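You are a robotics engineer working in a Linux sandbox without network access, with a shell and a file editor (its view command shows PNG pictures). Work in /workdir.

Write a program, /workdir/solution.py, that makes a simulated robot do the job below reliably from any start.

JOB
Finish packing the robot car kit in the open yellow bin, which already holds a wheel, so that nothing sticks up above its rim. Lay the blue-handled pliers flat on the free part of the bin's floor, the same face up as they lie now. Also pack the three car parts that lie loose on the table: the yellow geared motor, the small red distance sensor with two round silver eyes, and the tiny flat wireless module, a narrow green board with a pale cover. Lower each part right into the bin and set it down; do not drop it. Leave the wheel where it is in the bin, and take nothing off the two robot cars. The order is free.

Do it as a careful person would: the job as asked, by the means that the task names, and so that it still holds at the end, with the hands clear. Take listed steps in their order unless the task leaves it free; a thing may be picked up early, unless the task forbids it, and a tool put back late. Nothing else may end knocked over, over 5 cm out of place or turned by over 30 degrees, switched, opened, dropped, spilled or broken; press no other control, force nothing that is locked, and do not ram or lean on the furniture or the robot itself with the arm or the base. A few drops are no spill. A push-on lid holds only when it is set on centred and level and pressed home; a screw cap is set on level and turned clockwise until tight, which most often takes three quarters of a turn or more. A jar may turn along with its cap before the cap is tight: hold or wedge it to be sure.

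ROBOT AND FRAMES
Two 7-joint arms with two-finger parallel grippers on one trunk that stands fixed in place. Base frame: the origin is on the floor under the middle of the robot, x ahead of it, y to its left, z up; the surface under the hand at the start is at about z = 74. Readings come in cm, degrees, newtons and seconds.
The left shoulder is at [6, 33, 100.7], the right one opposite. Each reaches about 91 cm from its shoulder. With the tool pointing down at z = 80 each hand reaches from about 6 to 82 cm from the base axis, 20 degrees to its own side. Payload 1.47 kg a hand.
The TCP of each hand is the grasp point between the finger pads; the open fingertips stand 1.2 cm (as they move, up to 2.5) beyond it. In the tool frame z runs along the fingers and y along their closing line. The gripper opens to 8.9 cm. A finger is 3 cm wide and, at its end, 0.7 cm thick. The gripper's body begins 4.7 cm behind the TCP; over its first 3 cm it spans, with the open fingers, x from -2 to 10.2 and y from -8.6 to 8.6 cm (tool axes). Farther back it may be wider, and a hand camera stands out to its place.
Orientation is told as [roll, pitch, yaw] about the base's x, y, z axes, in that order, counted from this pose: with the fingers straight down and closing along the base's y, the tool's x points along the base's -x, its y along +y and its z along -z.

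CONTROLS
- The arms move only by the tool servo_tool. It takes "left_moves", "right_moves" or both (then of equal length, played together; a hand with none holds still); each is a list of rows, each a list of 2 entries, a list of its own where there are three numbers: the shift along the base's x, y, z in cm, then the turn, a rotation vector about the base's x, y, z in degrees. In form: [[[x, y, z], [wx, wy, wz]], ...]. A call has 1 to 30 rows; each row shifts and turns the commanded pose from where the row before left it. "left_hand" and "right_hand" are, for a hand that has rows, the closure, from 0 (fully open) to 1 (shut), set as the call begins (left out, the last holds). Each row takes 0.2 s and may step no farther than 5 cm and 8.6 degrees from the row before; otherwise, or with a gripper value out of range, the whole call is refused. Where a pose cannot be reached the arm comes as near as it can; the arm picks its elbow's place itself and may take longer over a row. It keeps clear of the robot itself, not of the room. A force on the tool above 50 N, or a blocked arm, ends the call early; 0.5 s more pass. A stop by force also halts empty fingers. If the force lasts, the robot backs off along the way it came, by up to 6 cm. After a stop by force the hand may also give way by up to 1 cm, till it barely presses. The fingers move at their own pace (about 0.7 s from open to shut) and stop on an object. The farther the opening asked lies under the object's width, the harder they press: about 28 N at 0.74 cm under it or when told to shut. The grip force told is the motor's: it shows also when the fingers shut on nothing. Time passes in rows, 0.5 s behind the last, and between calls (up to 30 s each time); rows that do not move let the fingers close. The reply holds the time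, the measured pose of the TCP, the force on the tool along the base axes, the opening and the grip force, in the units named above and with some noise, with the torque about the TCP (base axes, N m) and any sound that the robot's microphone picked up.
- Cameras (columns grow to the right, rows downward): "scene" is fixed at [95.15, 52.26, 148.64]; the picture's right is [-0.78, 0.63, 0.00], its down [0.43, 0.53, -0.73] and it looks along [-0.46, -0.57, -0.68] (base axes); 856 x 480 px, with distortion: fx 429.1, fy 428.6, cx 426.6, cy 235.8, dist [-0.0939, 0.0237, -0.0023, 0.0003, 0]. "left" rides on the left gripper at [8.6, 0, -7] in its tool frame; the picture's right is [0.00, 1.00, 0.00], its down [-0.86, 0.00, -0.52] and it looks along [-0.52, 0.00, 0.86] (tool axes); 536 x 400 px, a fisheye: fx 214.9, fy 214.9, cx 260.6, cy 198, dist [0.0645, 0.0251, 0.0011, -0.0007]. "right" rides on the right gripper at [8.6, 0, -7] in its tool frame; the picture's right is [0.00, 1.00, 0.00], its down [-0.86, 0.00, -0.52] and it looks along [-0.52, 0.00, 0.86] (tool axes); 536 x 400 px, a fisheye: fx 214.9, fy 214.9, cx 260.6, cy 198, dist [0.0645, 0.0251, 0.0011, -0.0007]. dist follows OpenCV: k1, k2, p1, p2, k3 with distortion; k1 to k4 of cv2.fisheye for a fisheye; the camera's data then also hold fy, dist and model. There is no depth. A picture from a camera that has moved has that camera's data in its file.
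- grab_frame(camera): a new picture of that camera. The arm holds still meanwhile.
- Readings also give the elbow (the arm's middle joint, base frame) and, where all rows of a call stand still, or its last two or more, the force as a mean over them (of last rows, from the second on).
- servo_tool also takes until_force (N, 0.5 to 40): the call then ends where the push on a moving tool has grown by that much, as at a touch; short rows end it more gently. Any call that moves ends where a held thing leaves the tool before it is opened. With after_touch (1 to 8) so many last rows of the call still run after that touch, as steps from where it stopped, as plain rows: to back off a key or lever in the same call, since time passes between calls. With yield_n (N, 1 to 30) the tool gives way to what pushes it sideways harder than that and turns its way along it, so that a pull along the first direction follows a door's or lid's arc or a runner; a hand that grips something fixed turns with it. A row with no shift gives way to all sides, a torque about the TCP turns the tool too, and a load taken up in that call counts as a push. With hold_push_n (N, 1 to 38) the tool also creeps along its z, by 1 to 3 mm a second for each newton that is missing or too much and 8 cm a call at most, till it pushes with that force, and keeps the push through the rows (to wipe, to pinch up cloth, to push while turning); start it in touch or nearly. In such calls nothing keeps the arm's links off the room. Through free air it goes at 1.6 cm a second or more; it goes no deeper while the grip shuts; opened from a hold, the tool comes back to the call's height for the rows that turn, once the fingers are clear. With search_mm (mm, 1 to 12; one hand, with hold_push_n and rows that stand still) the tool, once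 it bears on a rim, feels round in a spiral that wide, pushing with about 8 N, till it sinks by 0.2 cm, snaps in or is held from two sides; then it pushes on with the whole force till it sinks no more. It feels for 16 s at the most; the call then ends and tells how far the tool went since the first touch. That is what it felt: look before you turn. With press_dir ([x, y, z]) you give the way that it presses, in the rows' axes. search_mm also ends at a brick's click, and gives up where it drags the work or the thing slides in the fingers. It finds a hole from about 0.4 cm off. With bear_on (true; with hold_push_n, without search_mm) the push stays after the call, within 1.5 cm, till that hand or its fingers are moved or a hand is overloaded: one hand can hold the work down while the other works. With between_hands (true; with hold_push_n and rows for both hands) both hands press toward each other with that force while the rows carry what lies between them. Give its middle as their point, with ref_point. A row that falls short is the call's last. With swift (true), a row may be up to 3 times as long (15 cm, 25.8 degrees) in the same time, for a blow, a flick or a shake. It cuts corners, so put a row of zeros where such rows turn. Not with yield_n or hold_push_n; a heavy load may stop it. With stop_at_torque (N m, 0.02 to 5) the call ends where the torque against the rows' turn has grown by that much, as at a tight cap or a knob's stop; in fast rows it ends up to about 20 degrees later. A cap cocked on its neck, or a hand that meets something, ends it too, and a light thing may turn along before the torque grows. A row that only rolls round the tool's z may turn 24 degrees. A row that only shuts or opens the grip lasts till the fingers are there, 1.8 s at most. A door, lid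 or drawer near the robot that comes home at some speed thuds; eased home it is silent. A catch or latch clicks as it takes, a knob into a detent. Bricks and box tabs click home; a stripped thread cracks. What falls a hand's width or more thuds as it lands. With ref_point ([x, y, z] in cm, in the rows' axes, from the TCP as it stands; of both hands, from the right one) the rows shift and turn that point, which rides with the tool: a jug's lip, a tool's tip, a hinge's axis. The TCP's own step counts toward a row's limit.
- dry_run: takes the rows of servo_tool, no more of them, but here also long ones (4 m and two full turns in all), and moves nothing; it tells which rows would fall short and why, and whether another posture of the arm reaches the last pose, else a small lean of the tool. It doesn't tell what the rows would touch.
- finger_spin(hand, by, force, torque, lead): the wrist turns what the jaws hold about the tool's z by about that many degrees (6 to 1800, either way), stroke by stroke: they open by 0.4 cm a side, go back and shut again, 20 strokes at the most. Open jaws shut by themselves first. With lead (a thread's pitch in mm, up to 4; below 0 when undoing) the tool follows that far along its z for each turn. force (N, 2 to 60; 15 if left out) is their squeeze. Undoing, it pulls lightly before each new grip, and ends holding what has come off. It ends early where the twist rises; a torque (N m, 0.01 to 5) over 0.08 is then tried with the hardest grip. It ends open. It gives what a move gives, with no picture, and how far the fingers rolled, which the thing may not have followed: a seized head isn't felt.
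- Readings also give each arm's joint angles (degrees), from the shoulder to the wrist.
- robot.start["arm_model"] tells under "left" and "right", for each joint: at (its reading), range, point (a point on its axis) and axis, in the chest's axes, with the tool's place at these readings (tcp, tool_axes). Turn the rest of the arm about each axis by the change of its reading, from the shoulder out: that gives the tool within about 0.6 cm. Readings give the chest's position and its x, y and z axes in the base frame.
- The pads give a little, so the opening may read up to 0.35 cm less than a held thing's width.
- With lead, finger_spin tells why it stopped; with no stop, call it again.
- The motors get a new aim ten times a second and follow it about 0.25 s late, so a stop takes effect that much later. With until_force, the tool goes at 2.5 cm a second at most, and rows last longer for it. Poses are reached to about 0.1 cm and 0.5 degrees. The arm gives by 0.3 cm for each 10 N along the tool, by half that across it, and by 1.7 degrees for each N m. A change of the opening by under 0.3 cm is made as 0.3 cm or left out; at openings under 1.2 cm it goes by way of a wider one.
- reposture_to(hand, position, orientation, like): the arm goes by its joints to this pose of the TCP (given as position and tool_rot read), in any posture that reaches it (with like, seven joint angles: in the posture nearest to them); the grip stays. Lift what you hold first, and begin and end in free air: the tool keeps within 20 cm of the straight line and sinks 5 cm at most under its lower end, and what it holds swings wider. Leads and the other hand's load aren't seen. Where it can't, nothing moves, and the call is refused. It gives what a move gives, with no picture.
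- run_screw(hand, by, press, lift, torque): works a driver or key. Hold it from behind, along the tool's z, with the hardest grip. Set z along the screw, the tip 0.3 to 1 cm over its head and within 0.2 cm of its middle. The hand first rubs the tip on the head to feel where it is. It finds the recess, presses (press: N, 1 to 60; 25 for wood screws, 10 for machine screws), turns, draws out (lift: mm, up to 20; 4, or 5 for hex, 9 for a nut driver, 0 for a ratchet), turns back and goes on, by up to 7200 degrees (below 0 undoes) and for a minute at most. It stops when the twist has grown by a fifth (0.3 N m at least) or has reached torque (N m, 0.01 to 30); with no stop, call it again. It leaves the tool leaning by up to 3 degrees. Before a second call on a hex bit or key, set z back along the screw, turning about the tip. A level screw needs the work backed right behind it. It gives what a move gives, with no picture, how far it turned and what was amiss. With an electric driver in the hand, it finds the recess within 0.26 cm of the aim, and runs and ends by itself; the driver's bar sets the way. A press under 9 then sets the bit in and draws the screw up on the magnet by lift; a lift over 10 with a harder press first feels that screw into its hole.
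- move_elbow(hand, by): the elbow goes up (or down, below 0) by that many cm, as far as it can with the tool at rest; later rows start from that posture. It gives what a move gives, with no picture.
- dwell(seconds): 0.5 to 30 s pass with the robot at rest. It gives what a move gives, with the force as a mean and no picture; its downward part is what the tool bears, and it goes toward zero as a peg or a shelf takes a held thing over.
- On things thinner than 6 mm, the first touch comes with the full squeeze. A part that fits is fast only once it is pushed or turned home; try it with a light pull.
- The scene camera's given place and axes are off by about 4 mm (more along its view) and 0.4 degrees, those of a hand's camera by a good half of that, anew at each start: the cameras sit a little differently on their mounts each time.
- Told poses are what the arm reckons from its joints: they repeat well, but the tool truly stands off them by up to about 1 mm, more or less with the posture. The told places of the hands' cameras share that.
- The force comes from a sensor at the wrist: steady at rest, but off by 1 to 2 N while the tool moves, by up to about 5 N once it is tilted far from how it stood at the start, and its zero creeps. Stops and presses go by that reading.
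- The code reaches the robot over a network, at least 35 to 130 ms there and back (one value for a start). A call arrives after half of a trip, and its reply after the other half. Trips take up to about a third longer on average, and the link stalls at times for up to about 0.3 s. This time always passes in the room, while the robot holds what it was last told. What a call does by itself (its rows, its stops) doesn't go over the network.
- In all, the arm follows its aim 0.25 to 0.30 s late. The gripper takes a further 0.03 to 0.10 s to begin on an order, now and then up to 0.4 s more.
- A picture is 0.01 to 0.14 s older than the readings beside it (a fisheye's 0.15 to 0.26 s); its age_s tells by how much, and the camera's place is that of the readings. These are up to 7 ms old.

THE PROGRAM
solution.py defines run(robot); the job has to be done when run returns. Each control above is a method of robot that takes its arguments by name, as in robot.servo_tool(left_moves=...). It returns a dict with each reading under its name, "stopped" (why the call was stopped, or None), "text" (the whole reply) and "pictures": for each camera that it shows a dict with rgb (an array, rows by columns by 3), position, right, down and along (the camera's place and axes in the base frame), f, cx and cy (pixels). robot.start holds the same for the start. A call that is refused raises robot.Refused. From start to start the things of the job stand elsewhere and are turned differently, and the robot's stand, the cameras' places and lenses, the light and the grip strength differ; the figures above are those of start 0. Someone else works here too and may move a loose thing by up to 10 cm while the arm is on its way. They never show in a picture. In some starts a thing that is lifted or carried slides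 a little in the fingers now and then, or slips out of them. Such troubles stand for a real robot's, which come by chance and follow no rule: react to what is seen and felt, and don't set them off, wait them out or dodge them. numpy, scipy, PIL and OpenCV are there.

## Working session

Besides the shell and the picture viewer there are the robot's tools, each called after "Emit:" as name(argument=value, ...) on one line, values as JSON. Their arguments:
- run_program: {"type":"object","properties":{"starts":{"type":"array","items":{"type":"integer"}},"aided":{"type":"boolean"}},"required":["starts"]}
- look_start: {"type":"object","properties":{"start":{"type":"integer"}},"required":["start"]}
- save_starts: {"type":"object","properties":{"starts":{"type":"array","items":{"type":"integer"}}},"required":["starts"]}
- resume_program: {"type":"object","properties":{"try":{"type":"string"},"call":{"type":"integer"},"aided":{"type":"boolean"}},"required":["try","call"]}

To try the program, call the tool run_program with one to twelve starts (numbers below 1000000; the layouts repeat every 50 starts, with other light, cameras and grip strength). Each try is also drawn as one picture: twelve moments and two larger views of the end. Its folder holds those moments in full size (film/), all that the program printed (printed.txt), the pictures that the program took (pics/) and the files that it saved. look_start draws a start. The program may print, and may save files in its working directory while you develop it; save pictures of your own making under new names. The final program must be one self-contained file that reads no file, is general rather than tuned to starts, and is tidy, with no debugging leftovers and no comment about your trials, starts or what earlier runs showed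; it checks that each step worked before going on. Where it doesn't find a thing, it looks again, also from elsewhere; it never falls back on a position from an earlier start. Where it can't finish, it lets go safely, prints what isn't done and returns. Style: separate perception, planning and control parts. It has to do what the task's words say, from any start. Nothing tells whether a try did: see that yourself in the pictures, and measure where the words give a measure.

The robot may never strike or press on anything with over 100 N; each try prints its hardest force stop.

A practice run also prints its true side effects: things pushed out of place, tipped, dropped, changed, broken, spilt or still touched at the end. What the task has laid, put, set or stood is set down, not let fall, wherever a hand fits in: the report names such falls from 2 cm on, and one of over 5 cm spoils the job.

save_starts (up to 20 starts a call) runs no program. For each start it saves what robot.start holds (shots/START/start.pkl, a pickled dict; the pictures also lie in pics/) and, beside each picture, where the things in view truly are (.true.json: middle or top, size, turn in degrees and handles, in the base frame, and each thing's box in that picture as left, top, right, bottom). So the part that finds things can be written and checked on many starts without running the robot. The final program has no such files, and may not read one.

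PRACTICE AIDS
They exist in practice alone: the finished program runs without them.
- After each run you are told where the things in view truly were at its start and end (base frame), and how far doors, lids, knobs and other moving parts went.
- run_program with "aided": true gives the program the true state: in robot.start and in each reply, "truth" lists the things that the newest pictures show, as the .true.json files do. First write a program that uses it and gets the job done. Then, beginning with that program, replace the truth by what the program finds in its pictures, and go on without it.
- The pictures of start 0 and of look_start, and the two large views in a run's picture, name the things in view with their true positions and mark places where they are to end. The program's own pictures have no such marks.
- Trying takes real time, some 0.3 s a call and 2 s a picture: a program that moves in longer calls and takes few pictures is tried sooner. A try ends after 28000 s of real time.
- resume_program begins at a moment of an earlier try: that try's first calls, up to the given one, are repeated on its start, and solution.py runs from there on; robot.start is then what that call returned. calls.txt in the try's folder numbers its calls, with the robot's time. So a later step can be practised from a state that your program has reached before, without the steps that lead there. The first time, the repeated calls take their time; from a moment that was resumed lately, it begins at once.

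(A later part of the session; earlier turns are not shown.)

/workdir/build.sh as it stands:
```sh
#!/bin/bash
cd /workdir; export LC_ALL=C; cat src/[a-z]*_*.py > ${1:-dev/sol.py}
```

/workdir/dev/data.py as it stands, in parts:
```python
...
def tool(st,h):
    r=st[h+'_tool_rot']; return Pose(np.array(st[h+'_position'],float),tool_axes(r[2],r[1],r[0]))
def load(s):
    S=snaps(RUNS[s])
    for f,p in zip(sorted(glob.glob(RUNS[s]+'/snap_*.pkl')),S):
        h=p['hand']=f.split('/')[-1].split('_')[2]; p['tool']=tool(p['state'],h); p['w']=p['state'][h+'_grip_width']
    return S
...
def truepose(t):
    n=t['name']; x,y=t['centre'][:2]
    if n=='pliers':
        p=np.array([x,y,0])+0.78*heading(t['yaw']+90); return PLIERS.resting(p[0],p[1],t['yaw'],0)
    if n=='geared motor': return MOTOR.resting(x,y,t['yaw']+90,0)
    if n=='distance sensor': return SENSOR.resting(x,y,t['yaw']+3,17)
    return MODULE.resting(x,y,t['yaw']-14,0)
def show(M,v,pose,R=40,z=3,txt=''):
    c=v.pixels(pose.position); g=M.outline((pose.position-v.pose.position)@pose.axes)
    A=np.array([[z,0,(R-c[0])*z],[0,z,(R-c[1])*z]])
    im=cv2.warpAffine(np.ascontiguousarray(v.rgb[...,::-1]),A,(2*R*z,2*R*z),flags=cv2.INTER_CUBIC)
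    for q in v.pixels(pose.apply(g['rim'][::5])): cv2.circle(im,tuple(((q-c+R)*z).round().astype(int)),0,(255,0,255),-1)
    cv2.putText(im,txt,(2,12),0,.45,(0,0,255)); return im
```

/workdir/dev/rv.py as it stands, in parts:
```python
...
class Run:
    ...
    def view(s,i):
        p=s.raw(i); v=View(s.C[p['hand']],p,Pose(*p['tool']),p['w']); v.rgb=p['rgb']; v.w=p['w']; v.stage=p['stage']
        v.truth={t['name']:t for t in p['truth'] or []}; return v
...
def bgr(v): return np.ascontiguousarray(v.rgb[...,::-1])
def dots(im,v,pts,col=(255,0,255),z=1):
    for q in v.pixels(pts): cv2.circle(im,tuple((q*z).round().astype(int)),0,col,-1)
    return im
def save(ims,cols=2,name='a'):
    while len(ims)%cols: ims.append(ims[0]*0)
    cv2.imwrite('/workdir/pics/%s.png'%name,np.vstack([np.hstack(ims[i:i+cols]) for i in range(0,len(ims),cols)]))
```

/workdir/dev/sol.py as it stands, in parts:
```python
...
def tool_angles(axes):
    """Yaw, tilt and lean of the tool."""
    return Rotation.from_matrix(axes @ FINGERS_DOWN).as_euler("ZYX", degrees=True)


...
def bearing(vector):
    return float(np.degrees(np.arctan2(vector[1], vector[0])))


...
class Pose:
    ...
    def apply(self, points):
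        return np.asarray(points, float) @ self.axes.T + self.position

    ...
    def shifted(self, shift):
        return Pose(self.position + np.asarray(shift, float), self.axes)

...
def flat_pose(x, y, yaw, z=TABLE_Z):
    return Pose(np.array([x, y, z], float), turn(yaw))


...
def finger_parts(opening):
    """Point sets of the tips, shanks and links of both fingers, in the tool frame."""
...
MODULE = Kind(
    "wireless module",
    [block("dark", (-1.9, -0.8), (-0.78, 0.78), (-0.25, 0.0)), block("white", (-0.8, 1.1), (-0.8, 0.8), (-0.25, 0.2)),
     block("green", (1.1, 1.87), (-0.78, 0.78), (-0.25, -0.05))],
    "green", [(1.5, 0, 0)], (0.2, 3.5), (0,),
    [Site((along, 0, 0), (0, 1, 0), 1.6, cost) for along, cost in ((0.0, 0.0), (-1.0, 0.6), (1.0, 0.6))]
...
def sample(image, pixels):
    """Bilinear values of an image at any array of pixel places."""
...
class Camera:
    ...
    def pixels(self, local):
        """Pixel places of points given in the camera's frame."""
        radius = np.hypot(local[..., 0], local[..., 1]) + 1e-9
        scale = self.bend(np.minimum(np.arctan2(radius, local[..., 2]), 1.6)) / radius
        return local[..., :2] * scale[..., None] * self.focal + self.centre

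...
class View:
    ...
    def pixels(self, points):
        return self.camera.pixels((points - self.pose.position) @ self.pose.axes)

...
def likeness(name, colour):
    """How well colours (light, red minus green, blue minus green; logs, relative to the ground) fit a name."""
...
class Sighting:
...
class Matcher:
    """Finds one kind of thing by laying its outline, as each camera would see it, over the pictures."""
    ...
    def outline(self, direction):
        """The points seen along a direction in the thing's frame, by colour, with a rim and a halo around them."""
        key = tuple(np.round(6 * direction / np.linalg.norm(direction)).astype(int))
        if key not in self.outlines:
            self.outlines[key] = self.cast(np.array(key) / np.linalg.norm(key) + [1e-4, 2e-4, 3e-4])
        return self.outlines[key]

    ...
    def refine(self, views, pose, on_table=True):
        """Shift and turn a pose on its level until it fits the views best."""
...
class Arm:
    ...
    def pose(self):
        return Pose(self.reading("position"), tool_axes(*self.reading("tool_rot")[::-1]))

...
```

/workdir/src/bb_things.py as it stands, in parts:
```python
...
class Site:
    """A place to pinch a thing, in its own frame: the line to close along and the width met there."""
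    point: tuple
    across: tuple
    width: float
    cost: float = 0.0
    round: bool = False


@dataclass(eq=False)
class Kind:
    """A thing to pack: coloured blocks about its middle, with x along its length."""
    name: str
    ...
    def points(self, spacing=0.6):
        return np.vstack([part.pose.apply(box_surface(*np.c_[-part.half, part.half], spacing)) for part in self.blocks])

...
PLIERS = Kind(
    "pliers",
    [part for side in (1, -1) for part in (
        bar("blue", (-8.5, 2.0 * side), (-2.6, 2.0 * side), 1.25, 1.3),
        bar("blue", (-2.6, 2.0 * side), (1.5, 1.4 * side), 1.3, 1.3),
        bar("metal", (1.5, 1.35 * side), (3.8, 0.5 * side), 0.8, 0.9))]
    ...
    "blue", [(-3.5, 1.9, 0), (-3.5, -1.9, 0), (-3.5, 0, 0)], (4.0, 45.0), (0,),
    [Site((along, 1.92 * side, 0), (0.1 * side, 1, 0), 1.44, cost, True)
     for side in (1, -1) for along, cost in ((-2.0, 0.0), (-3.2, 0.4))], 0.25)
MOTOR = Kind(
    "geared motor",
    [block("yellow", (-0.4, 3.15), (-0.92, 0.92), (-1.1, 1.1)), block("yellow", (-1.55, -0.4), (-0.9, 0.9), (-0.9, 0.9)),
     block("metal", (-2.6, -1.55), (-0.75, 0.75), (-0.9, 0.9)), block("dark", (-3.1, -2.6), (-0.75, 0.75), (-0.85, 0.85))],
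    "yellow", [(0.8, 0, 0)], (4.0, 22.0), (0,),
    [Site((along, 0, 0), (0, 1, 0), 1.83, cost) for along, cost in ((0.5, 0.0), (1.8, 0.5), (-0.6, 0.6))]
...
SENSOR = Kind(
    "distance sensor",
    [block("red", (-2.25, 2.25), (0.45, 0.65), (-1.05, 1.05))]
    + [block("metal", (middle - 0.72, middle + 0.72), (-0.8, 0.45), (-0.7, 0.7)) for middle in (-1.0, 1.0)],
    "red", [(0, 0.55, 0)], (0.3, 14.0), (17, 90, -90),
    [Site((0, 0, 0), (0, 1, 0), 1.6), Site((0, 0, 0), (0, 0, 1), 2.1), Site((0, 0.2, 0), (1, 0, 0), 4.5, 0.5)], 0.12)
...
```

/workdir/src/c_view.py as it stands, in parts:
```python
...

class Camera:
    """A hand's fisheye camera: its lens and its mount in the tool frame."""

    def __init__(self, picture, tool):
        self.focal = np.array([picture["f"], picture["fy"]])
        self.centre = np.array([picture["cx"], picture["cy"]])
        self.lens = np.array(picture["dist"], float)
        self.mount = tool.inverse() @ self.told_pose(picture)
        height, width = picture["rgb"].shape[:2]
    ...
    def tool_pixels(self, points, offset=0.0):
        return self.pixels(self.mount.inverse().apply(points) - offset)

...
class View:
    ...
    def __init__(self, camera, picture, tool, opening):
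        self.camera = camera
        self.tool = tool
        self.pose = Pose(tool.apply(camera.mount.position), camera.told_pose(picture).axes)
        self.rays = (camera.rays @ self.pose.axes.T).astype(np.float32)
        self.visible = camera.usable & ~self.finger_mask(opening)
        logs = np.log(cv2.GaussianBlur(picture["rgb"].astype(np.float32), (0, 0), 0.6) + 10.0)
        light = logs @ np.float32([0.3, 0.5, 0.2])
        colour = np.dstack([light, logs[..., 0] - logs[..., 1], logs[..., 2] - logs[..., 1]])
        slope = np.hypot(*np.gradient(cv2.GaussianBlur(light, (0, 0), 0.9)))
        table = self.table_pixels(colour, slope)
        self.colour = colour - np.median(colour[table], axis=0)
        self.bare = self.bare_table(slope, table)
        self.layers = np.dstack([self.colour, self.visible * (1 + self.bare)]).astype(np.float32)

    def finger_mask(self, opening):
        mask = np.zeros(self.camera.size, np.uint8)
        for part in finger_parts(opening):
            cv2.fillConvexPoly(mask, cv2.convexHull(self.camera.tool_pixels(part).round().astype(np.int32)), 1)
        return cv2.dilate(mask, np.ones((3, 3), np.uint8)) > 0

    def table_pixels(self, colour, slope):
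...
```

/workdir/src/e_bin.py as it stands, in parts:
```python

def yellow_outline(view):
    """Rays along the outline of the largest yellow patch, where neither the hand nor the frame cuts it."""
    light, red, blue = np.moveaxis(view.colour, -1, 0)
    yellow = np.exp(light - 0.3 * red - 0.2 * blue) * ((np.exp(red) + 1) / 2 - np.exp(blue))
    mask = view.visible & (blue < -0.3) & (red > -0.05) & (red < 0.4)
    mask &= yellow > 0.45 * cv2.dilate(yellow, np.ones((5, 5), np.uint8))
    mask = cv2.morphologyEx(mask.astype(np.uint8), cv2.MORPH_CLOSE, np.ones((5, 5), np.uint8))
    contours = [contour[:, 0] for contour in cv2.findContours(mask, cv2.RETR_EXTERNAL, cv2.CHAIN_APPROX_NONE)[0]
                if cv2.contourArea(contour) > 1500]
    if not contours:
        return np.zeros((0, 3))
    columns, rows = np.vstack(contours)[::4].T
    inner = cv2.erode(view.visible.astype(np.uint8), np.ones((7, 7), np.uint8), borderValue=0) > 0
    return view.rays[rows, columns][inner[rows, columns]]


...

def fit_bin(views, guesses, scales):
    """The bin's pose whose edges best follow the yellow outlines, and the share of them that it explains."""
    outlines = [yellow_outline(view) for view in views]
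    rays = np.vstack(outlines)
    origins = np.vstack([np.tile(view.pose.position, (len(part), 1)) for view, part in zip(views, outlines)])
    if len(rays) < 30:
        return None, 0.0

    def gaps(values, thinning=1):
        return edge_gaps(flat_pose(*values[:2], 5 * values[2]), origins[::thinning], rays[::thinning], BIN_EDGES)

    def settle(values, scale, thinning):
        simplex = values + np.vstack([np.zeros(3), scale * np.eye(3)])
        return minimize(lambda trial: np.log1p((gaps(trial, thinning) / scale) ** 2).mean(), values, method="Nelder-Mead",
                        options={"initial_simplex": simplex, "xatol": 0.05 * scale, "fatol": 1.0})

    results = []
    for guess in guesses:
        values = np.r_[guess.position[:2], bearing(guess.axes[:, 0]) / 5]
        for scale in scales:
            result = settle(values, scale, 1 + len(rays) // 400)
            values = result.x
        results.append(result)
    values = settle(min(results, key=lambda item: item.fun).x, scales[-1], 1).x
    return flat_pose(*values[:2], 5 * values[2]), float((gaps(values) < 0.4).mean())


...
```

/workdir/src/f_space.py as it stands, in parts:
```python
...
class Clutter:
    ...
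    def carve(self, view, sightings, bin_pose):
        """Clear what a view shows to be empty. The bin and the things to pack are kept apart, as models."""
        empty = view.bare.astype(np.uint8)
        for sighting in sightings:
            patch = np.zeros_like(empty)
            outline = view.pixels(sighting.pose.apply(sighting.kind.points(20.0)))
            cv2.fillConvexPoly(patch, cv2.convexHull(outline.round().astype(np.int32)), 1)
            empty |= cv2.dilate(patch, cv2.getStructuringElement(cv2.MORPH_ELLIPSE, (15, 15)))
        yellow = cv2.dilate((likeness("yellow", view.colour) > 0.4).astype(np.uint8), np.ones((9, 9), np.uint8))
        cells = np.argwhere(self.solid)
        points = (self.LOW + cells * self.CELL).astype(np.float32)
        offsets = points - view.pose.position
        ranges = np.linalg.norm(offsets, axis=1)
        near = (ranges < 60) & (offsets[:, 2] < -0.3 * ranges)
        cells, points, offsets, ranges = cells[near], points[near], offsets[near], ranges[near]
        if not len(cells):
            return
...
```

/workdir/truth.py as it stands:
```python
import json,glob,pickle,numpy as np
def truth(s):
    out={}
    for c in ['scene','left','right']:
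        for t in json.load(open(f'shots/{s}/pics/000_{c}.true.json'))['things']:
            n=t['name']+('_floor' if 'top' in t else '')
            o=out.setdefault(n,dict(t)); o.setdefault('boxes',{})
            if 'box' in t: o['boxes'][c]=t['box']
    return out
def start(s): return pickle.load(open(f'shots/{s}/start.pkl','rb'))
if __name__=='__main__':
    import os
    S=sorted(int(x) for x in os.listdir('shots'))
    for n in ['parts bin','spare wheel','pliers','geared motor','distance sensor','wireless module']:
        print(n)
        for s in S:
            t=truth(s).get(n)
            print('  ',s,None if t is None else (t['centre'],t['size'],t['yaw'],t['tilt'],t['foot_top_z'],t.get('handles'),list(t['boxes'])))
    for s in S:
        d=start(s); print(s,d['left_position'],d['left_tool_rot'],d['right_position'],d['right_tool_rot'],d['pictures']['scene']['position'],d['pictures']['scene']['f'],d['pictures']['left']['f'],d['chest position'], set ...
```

Emit:
resume_program(try="011_start0", call=50, aided=true)

```text
start 0: the program ran to its end; ended at 126 s after 31 calls; force stops 0; side effects: pliers/arm is still touched; pliers doesn't lie flat; picture: runs/012_start0/film.png
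truly, at the start (base frame, cm): pliers middle [70.7, 2.8, 74.8], turned 136.0 degrees; parts bin top [46.0, 10.0, 74.4], turned 0.0 degrees; wireless module middle [76.0, 24.9, 74.3], turned 48.0 degrees; parts bin middle [46.0, 10.0, 80.2], turned 0.0 degrees; geared motor middle [44.5, -20.7, 75.1], turned -172.0 degrees; distance sensor middle [79.8, -9.9, 74.9], turned 125.0 degrees; spare wheel middle [49.4, 15.5, 75.6], turned -90.0 degrees
truly, at the end (base frame, cm): pliers middle [66.4, 3.1, 93.5], turned 162.0 degrees; parts bin top [46.0, 10.0, 74.4], turned 0.0 degrees; wireless module middle [76.0, 24.9, 74.3], turned 48.0 degrees; parts bin middle [46.0, 10.0, 80.2], turned 0.0 degrees; geared motor middle [44.5, -20.7, 75.1], turned -172.0 degrees; distance sensor middle [79.8, -9.9, 74.9], turned 125.0 degrees; insulating tape middle [69.0, -9.0, 74.9], turned -90.0 degrees; empty tape core middle [63.5, -15.5, 74.9], turned -90.0 degrees; tester plunger middle [67.5, -22.3, 75.9], slid to -0.0 (shut 0.0, open 0.8); jumper wire middle [90.0, -10.0, 80.9]; jumper wire middle [92.1, -12.5, 86.1]; jumper wire middle [90.2, -10.4, 80.3]; jumper wire middle [92.5, -12.9, 85.4]; spare wheel middle [49.4, 15.5, 75.6], turned -90.0 degrees; parked car battery clip middle [91.4, -9.4, 80.0], turned -81.0 degrees; jumper wire middle [93.0, -5.3, 81.4]
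truly, parts that move: kitchen scale tare button slides from 0 (shut) to 2 (open) mm: -0 at the start, -0 to -0 on the way, -0 at the end; tester plunger slides from 0 (shut) to 8 (open) mm: -0 at the start, -0 to -0 on the way, -0 at the end; test wheel turns from 0 (shut) to 360 (open) degrees: -0 at the start, -0 to -0 on the way, -0 at the end; voltage dial turns from 0 (shut) to 270 (open) degrees: 0 at the start, 0 to 0 on the way, 0 at the end; supply switch turns from -12 (shut) to 12 (open) degrees: -12 at the start, -12 to -12 on the way, -12 at the end; drive wheel turns from 0 (shut) to 360 (open) degrees: -0 at the start, -0 to -0 on the way, -0 at the end
[69.89 -2.53 84.58] -48.19999999999999 10.200000000000001 9.999999999999998
lifted 79.8 [70.6, 1.3, 82.2] 141.0 1 1.44 [-0.04, 0.01, 0.01]
up 81.7 [65.6, 1.3, 94.2] 141.0 1 1.44 [-0.04, 0.02, 0.02]
wait 87.3 [65.6, 1.3, 94.2] 141.0 1 1.44 [-0.03, 0.02, 0.01]
l-10 90.5 [65.8, 2.7, 92.9] 164.0 15 1.35 [-0.03, 0.03, 0.01]
l0 93.7 [66.3, 3.0, 93.6] 162.0 6 1.35 [-0.03, 0.08, 0.03]
l10 96.9 [66.8, 3.2, 94.4] 160.0 5 1.35 [-0.03, 0.06, 0.03]
l20 100.1 [66.3, 1.5, 95.0] 131.0 15 1.35 [-0.05, 0.02, 0.01]
l30 103.3 [66.6, 1.6, 95.7] 129.0 24 1.35 [-0.05, 0.07, 0.04]
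y60 107.7 [62.2, 0.7, 95.0] -169.0 14 1.35 [-0.08, -0.01, 0.03]
y0 110.6 [66.3, 1.5, 94.9] 132.0 14 1.35 [-0.05, 0.05, 0.03]
back10 118.4 [66.0, 1.3, 94.3] 134.0 6 1.35 [0.0, 0.04, 0.02]
back0 126.4 [66.4, 3.1, 93.5] 162.0 6 1.35 [-0.06, 0.02, 0.02]
```

```bash
cd /workdir && python3 - <<'EOF'
import sys; sys.path.insert(0,'dev')
from rv import *
ims=[]
for f in sorted(glob.glob('runs/012_start0/snap*')):
    p=pickle.load(open(f,'rb')); im=np.ascontiguousarray(p['rgb'][30:340,130:410,::-1]); cv2.putText(im,p['tag'],(5,20),0,.6,(0,0,255),2); ims.append(im)
save(ims,4)
EOF
```

```text
(no output)
```

View /workdir/pics/a.png

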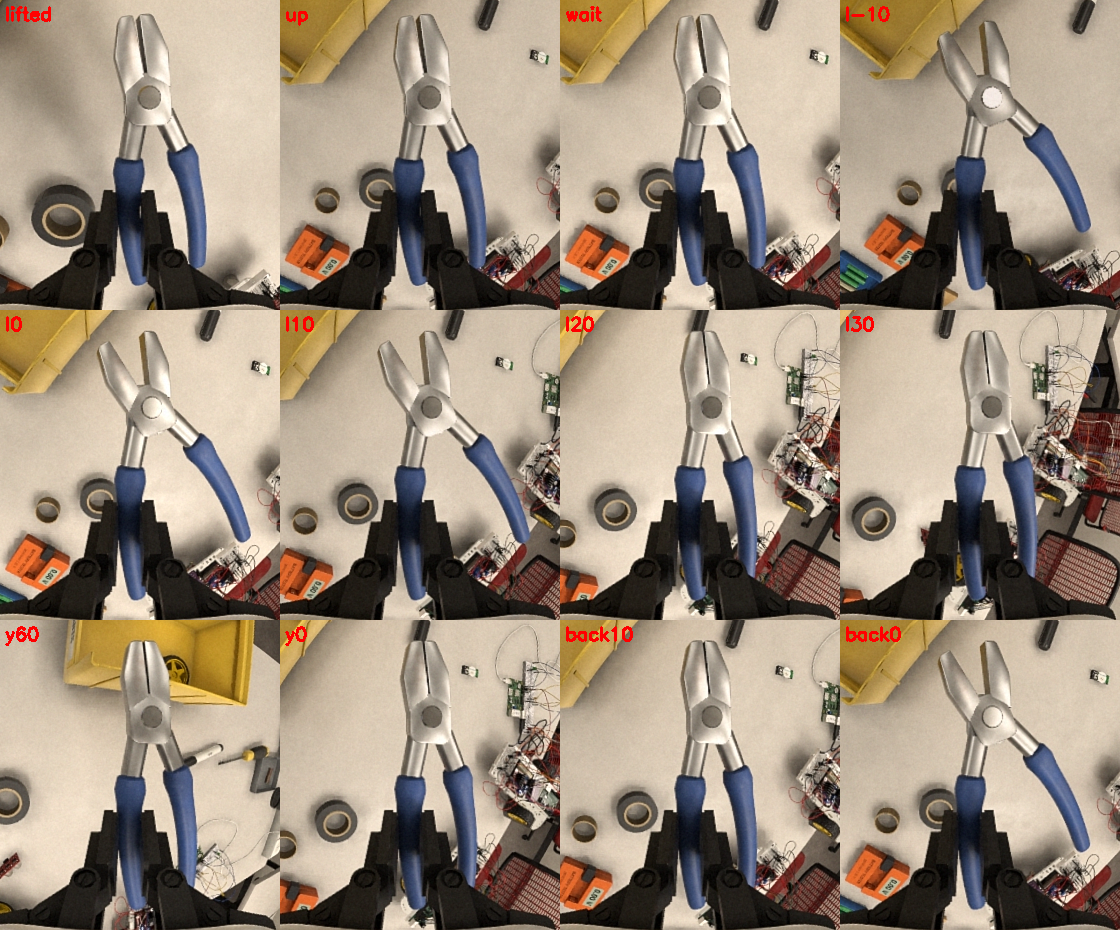

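```bash
cd /workdir
python3 - <<'EOF'
import sys; sys.path.insert(0,'dev')
from rv import *
R=Run('011')
ims=[]
for i in (86,87,88,170):
    v=R.view(i); print(i,v.stage,v.tool.position,tool_angles(v.tool.axes),v.w)
    for n,t in v.truth.items():
        if 'centre' in t and n in('geared motor','wireless module'): print('   ',n,t['centre'],t['yaw'],t['tilt'])
    ims.append(bgr(v))
save(ims)
EOF
awk '$2>345 && $2<380' runs/011_start0/calls.txt
```

```text
86 close_in [ 45.25 -25.11  83.63] [-80.7  30.1   0.2] 3.81
    wireless module [76.0, 24.9, 74.3] 48.0 0
    geared motor [44.5, -20.7, 75.1] -172.0 0
87 close_in [ 45.   -25.21  83.68] [-81.8  30.    0.3] 3.81
    wireless module [76.0, 24.9, 74.3] 48.0 0
    geared motor [53.7, -22.5, 75.1] 155.0 0
88 close_in [ 51.9  -26.59  83.6 ] [-112.3   29.9    0. ] 3.81
    wireless module [76.0, 24.9, 74.3] 48.0 0
    geared motor [53.7, -22.5, 75.1] 155.0 0
170 close_in [76.1  24.73 84.36] [31.4 -0.1 -0.1] 3.57
    wireless module [76.0, 24.9, 74.3] 48.0 0
    geared motor [43.5, 16.0, 75.3] 71.0 90
283 345.4 s servo_tool
284 347.2 s servo_tool
285 348.2 s dwell
286 348.3 s grab_frame
287 349.7 s servo_tool
288 353.1 s servo_tool
289 356.0 s servo_tool
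290 356.8 s servo_tool
291 358.1 s servo_tool
292 359.7 s servo_tool
293 360.5 s servo_tool
294 361.9 s servo_tool
295 374.2 s servo_tool
296 375.0 s reposture_to
297 376.0 s servo_tool
298 377.8 s servo_tool
299 378.9 s dwell
300 378.9 s grab_frame
```

View /workdir/pics/a.png

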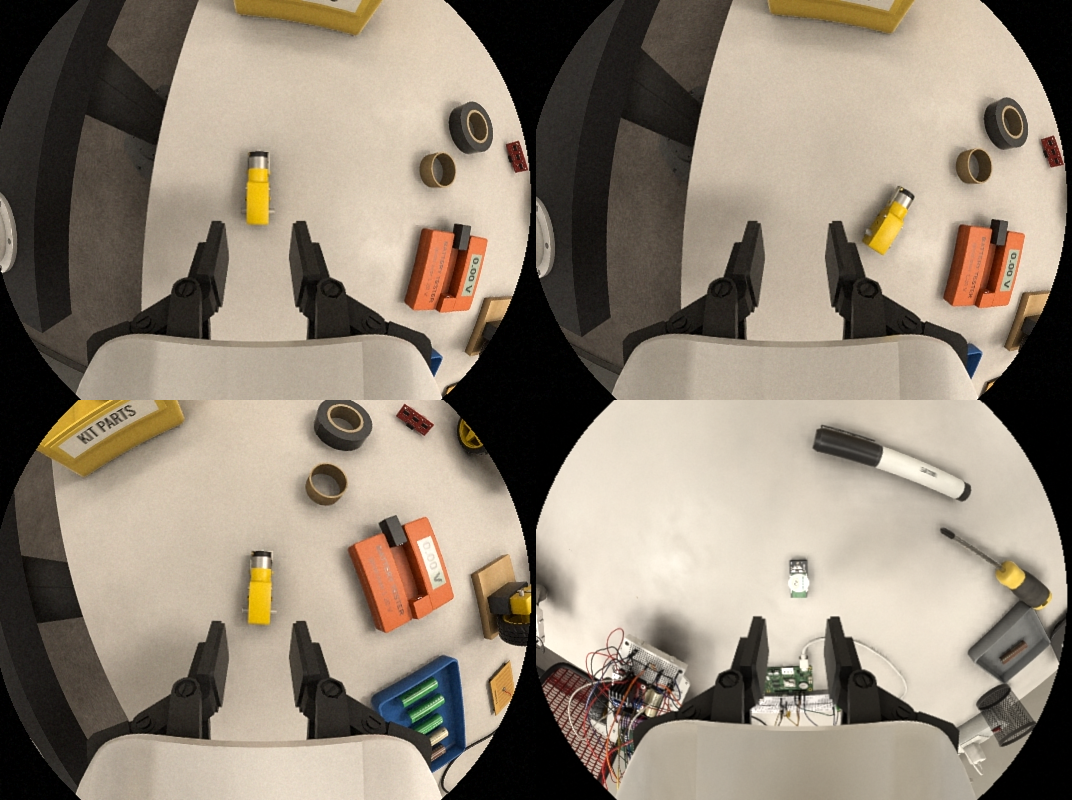

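```bash
cd /workdir && ./build.sh && cat >> dev/rv.py <<'EOF'
from data import truepose, show
def parts(M,v,pose,on_table=True):
    g=M.outline((pose.position-v.pose.position)@pose.axes); out=[]
    for n,p in g.items():
        c=sample(v.layers,v.pixels(pose.apply(p)))
        out.append('%s %s bare %.2f fit %.2f'%(n,np.median(c[:,:3],0),np.maximum(c[:,3]-1,0).mean(),likeness(n if n not in('rim','halo') else 'pale',c).mean()))
    return '\n   '.join(out)
EOF
python3 - <<'EOF'
import sys; sys.path.insert(0,'dev')
from rv import *
R=Run('011')
v=R.view(170); M=Matcher(MODULE); p=truepose(v.truth['wireless module']); s=M.refine([v],p); print(s.score,'\n  ',parts(M,v,s.pose))
ims=[show(M,v,s.pose,40,5)]
im=bgr(v); im[v.bare]=(im[v.bare]*[.6,1,.6]).astype('u1'); v.rgb=im[...,::-1]; ims.append(show(M,v,s.pose,40,5))
v=R.view(171)
print(v.colour[150:200:5,200].round(2))
ims.append(cv2.resize(bgr(v)[120:320,30:230],(400,400)))
save(ims,3)
EOF
```

```text
0.5581005299607121 
   rim [-0.06 -0.01  0.  ] bare 0.25 fit 0.85
   halo [ 0.02 -0.    0.  ] bare 1.00 fit 1.00
   dark [-0.31 -0.01  0.01] bare 0.21 fit 0.42
   green [-0.27 -0.19 -0.11] bare 0.00 fit 0.35
   white [ 0.1  -0.05  0.03] bare 0.00 fit 0.59
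[[-0.55  0.11 -0.37]
 [-0.6   0.12 -0.44]
 [-0.64  0.13 -0.49]
 [-0.41  0.12 -0.73]
 [-0.41  0.13 -0.61]
 [-0.54  0.14 -0.6 ]
 [-1.06 -0.01 -0.08]
 [-0.86 -0.2   0.33]
 [-0.74 -0.2   0.36]
 [-0.88  0.07 -0.22]]
```

View /workdir/pics/a.png

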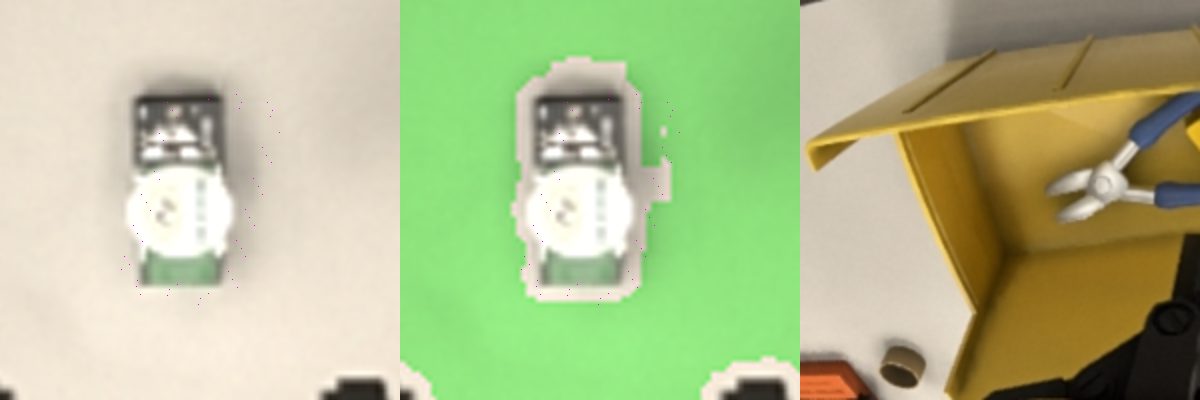

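```bash
cd /workdir && python3 - <<'EOF'
import re
def sub(f,a,b):
    s=open(f).read(); assert s.count(a)==1,(f,a,s.count(a)); open(f,'w').write(s.replace(a,b))
# --- things
sub('src/bb_things.py','''    """A place to pinch a thing, in its own frame: the line to close along and the width met there."""
    point: tuple
    across: tuple
    width: float
    cost: float = 0.0
    round: bool = False
''','''    """A place to pinch a thing, in its own frame: the line to close along and the width met there.

    On one handle of the pliers, `free_side` points to the other handle. That side has to ride higher,
    or the hinge swings open.
    """
    point: tuple
    across: tuple
    width: float
    cost: float = 0.0
    free_side: tuple = None
''')
sub('src/bb_things.py','1.44, cost, True)','1.44, cost, (0, -side, 0))')
# --- view
sub('src/c_view.py','''        self.visible = camera.usable & ~self.finger_mask(opening)
''','''        self.fingers = self.covered([tool.apply(part) for part in finger_parts(opening)], 1, camera.mount)
        self.visible = camera.usable & ~self.fingers
''')
sub('src/c_view.py','''        self.fingers = self.covered([tool.apply(part) for part in finger_parts(opening)], 1, camera.mount)
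''','''        self.fingers = self.covered([camera.tool_pixels(part) for part in finger_parts(opening)], 1)
''')
sub('src/c_view.py','''    def finger_mask(self, opening):
        mask = np.zeros(self.camera.size, np.uint8)
        for part in finger_parts(opening):
            cv2.fillConvexPoly(mask, cv2.convexHull(self.camera.tool_pixels(part).round().astype(np.int32)), 1)
        return cv2.dilate(mask, np.ones((3, 3), np.uint8)) > 0
''','''    def covered(self, outlines, margin):
        """The mask of the hulls of sets of pixel places, widened by a margin."""
        mask = np.zeros(self.camera.size, np.uint8)
        for outline in outlines:
            cv2.fillConvexPoly(mask, cv2.convexHull(outline.round().astype(np.int32)), 1)
        return cv2.dilate(mask, disc(margin)) > 0

    def patch(self, sighting, margin):
        return self.covered([self.pixels(sighting.pose.apply(sighting.kind.points(20.0)))], margin)
''')
sub('src/c_view.py','''class Camera:''','''def disc(radius):
    return (np.hypot(*np.mgrid[-radius:radius + 1, -radius:radius + 1]) < radius + 0.5).astype(np.uint8)


class Camera:''')
sub('src/f_space.py','''        empty = view.bare.astype(np.uint8)
        for sighting in sightings:
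            patch = np.zeros_like(empty)
            outline = view.pixels(sighting.pose.apply(sighting.kind.points(20.0)))
            cv2.fillConvexPoly(patch, cv2.convexHull(outline.round().astype(np.int32)), 1)
            empty |= cv2.dilate(patch, cv2.getStructuringElement(cv2.MORPH_ELLIPSE, (15, 15)))
''','''        empty = np.any([view.bare] + [view.patch(sighting, 7) for sighting in sightings], axis=0).astype(np.uint8)
''')
# --- bin
sub('src/e_bin.py','''def yellow_outline(view):
    """Rays along the outline of the largest yellow patch, where neither the hand nor the frame cuts it."""
''','''def yellow_outline(view, carried=None):
    """Rays along the outline of the large yellow patches, where neither hand, load nor frame cuts it."""
    hand = view.fingers | (view.patch(carried, 8) if carried else False)
''')
sub('src/e_bin.py','(blue < -0.3) & (red > -0.05)','(blue < -0.22) & (red > -0.05)')
sub('src/e_bin.py','''    contours = [contour[:, 0] for contour in cv2.findContours(mask, cv2.RETR_EXTERNAL, cv2.CHAIN_APPROX_NONE)[0]
                if cv2.contourArea(contour) > 1500]
    if not contours:
        return np.zeros((0, 3))
    columns, rows = np.vstack(contours)[::4].T
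    inner = cv2.erode(view.visible.astype(np.uint8), np.ones((7, 7), np.uint8), borderValue=0) > 0
    return view.rays[rows, columns][inner[rows, columns]]
''','''    _, labels, stats, _ = cv2.connectedComponentsWithStats(mask)
    mask = (mask > 0) & (stats[labels, cv2.CC_STAT_AREA] > 1200)
    joined = (mask | (cv2.dilate(hand.astype(np.uint8), disc(3)) > 0)).astype(np.uint8)
    columns, rows = np.vstack(cv2.findContours(joined, cv2.RETR_EXTERNAL, cv2.CHAIN_APPROX_NONE)[0])[::4, 0].T
    inner = cv2.erode((view.visible & ~hand).astype(np.uint8), disc(5), borderValue=0) > 0
    return view.rays[rows, columns][inner[rows, columns]]
''')
sub('src/e_bin.py','def fit_bin(views, guesses, scales):','def fit_bin(views, guesses, scales, carried=None):')
sub('src/e_bin.py','[yellow_outline(view) for view in views]','[yellow_outline(view, carried) for view in views]')
EOF
./build.sh; cat dev/t_bin.py; python3 - <<'EOF'
import sys; sys.path.insert(0,'dev')
from rv import *
R=Run('011')
ims=[]
for i,k in ((13,PLIERS),(89,MOTOR),(139,SENSOR),(171,MODULE)):
    v=R.view(i); t=v.truth[k.name]; p=truepose(t); p=p.shifted([0,0,t['centre'][2]-p.position[2]]); c=Sighting(k,p,1)
    b,sh=fit_bin([v],[flat_pose(46,10,0)],(1,.2),c); print(b.position,bearing(b.axes[:,0]),sh)
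    im=bgr(v); r=yellow_outline(v,c); dots(im,v,v.pose.position+10*r); ims.append(im)
save(ims)
EOF
python3 dev/t_bin.py 2>&1 | tail -20
```

```text
import sys; sys.path.insert(0,'dev')
from data import *
np.set_printoptions(precision=2,suppress=True,linewidth=150)
O=[];R=[];out=[]
for s in RUNS:
    V=views(s); T=truth(s); B=flat_pose(*T['parts bin']['centre'][:2],0); t=time.time()
    f=lambda p: 'None' if p is None else '%5.2f %5.2f %5.1f'%(*(p.position-B.position)[:2],bearing(p.axes[:,0]))
    p=find_bin([v for v in V if v.tag in('survey','start')]); line='%2d %s %.1fs'%(s,f(p),time.time()-t)
    for v in V:
        if v.tag=='bin':
            q,sh=fit_bin([v],[p or B],(0.5,0.2)); line+=' | %s %.2f'%(f(q),sh)
        if v.tag in('bin','survey'):
            r=yellow_outline(v); R.append(r); O.append(np.tile(v.pose.position-B.position,(len(r),1)))
            if s==13 and len(r)>30 and len(out)<6:
                im=v.rgb[...,::-1].copy()
                for e in sol.BIN_EDGES:
                    for q in v.pixels(B.apply(segment(*e,.5))): cv2.circle(im,tuple(q.round().astype(int)),0,(255,0,0),-1)
                for q in v.pixels(v.pose.position+r): cv2.circle(im,tuple(q.round().astype(int)),0,(0,0,255),-1)
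                out.append(im[:330])
    print(line)
cv2.imwrite('pics/a.png',tile(out,3))
if len(sys.argv)>1:
    from scipy.optimize import least_squares
    O=np.vstack(O);R=np.vstack(R); I=Pose(np.zeros(3),np.eye(3)); d0=np.array(bin_edges.__defaults__[0])
    r=least_squares(lambda d: np.r_[edge_gaps(I,O[::2],R[::2],bin_edges(d)),0.3*(d-d0)],d0,loss='cauchy',f_scale=.2); print(r.x)
[46.   9.9 74. ] 0.01324748155575239 0.9264705882352942
[45.74  9.95 74.  ] 0.2396392393484425 1.0
[45.9   9.79 74.  ] 0.3681760094978498 0.9794520547945206
[45.81  9.81 74.  ] 0.38235131894053004 0.9934640522875817
 0  0.01 -0.09   0.3 0.9s | -0.06 -0.16  -0.1 0.98 |  0.02 -0.06   0.0 1.00 |  0.23 -0.06   0.0 0.99
 1  0.04  0.01  -0.4 0.8s
 2  0.01 -0.13  -0.2 0.9s
 3  0.09  0.01   0.1 1.2s |  0.15 -0.18   0.0 1.00 |  0.03  0.00  -0.1 1.00 |  0.01  0.01   0.1 1.00
 4  0.15 -0.00   0.2 1.2s |  0.14  0.02   0.0 1.00 |  0.17  0.15  -0.2 1.00 |  0.10 -0.02  -0.2 0.99
 6  0.17 -0.06  -0.3 1.2s |  0.03 -0.01   0.0 1.00 | -0.04 -0.00  -0.3 1.00 |  0.11 -0.01  -0.3 0.99
 7 -0.00 -0.05  -0.0 0.9s
 8  0.04 -0.18   0.0 1.2s | -0.08 -0.02  -0.2 1.00 |  0.07 -0.06   0.0 1.00 |  0.22  0.19  -0.2 0.99
12  0.16 -0.10  -0.2 1.2s |  0.03  0.02  -0.1 1.00 | -0.08  0.17  -0.2 0.99 |  0.05 -0.02  -0.4 1.00
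13  0.16 -0.09   0.0 0.9s | -0.06 -0.03   0.1 1.00 | -0.03  0.04  -0.2 0.99 |  0.09 -0.03  -0.4 1.00
14 -0.06  0.04   0.1 0.9s | -0.11 -0.02  -0.2 1.00 | -0.11  0.07  -0.2 1.00 | -0.05  0.12   0.0 0.99
15 -0.01 -0.15   0.1 1.0s
16  0.16 -0.03   0.3 1.2s |  0.10 -0.04  -0.1 1.00 |  0.18  0.01   0.0 0.88 |  0.14  0.11  -0.2 1.00
17  0.04 -0.08   0.0 1.0s |  0.00 -0.02  -0.0 1.00 | -0.05  0.05  -0.1 1.00 |  0.08  0.02  -0.2 0.98
18 -0.01  0.00  -0.0 0.9s | -0.06 -0.03   0.1 1.00 | -0.15  0.07  -0.0 1.00 | -0.06 -0.01  -0.4 1.00
```

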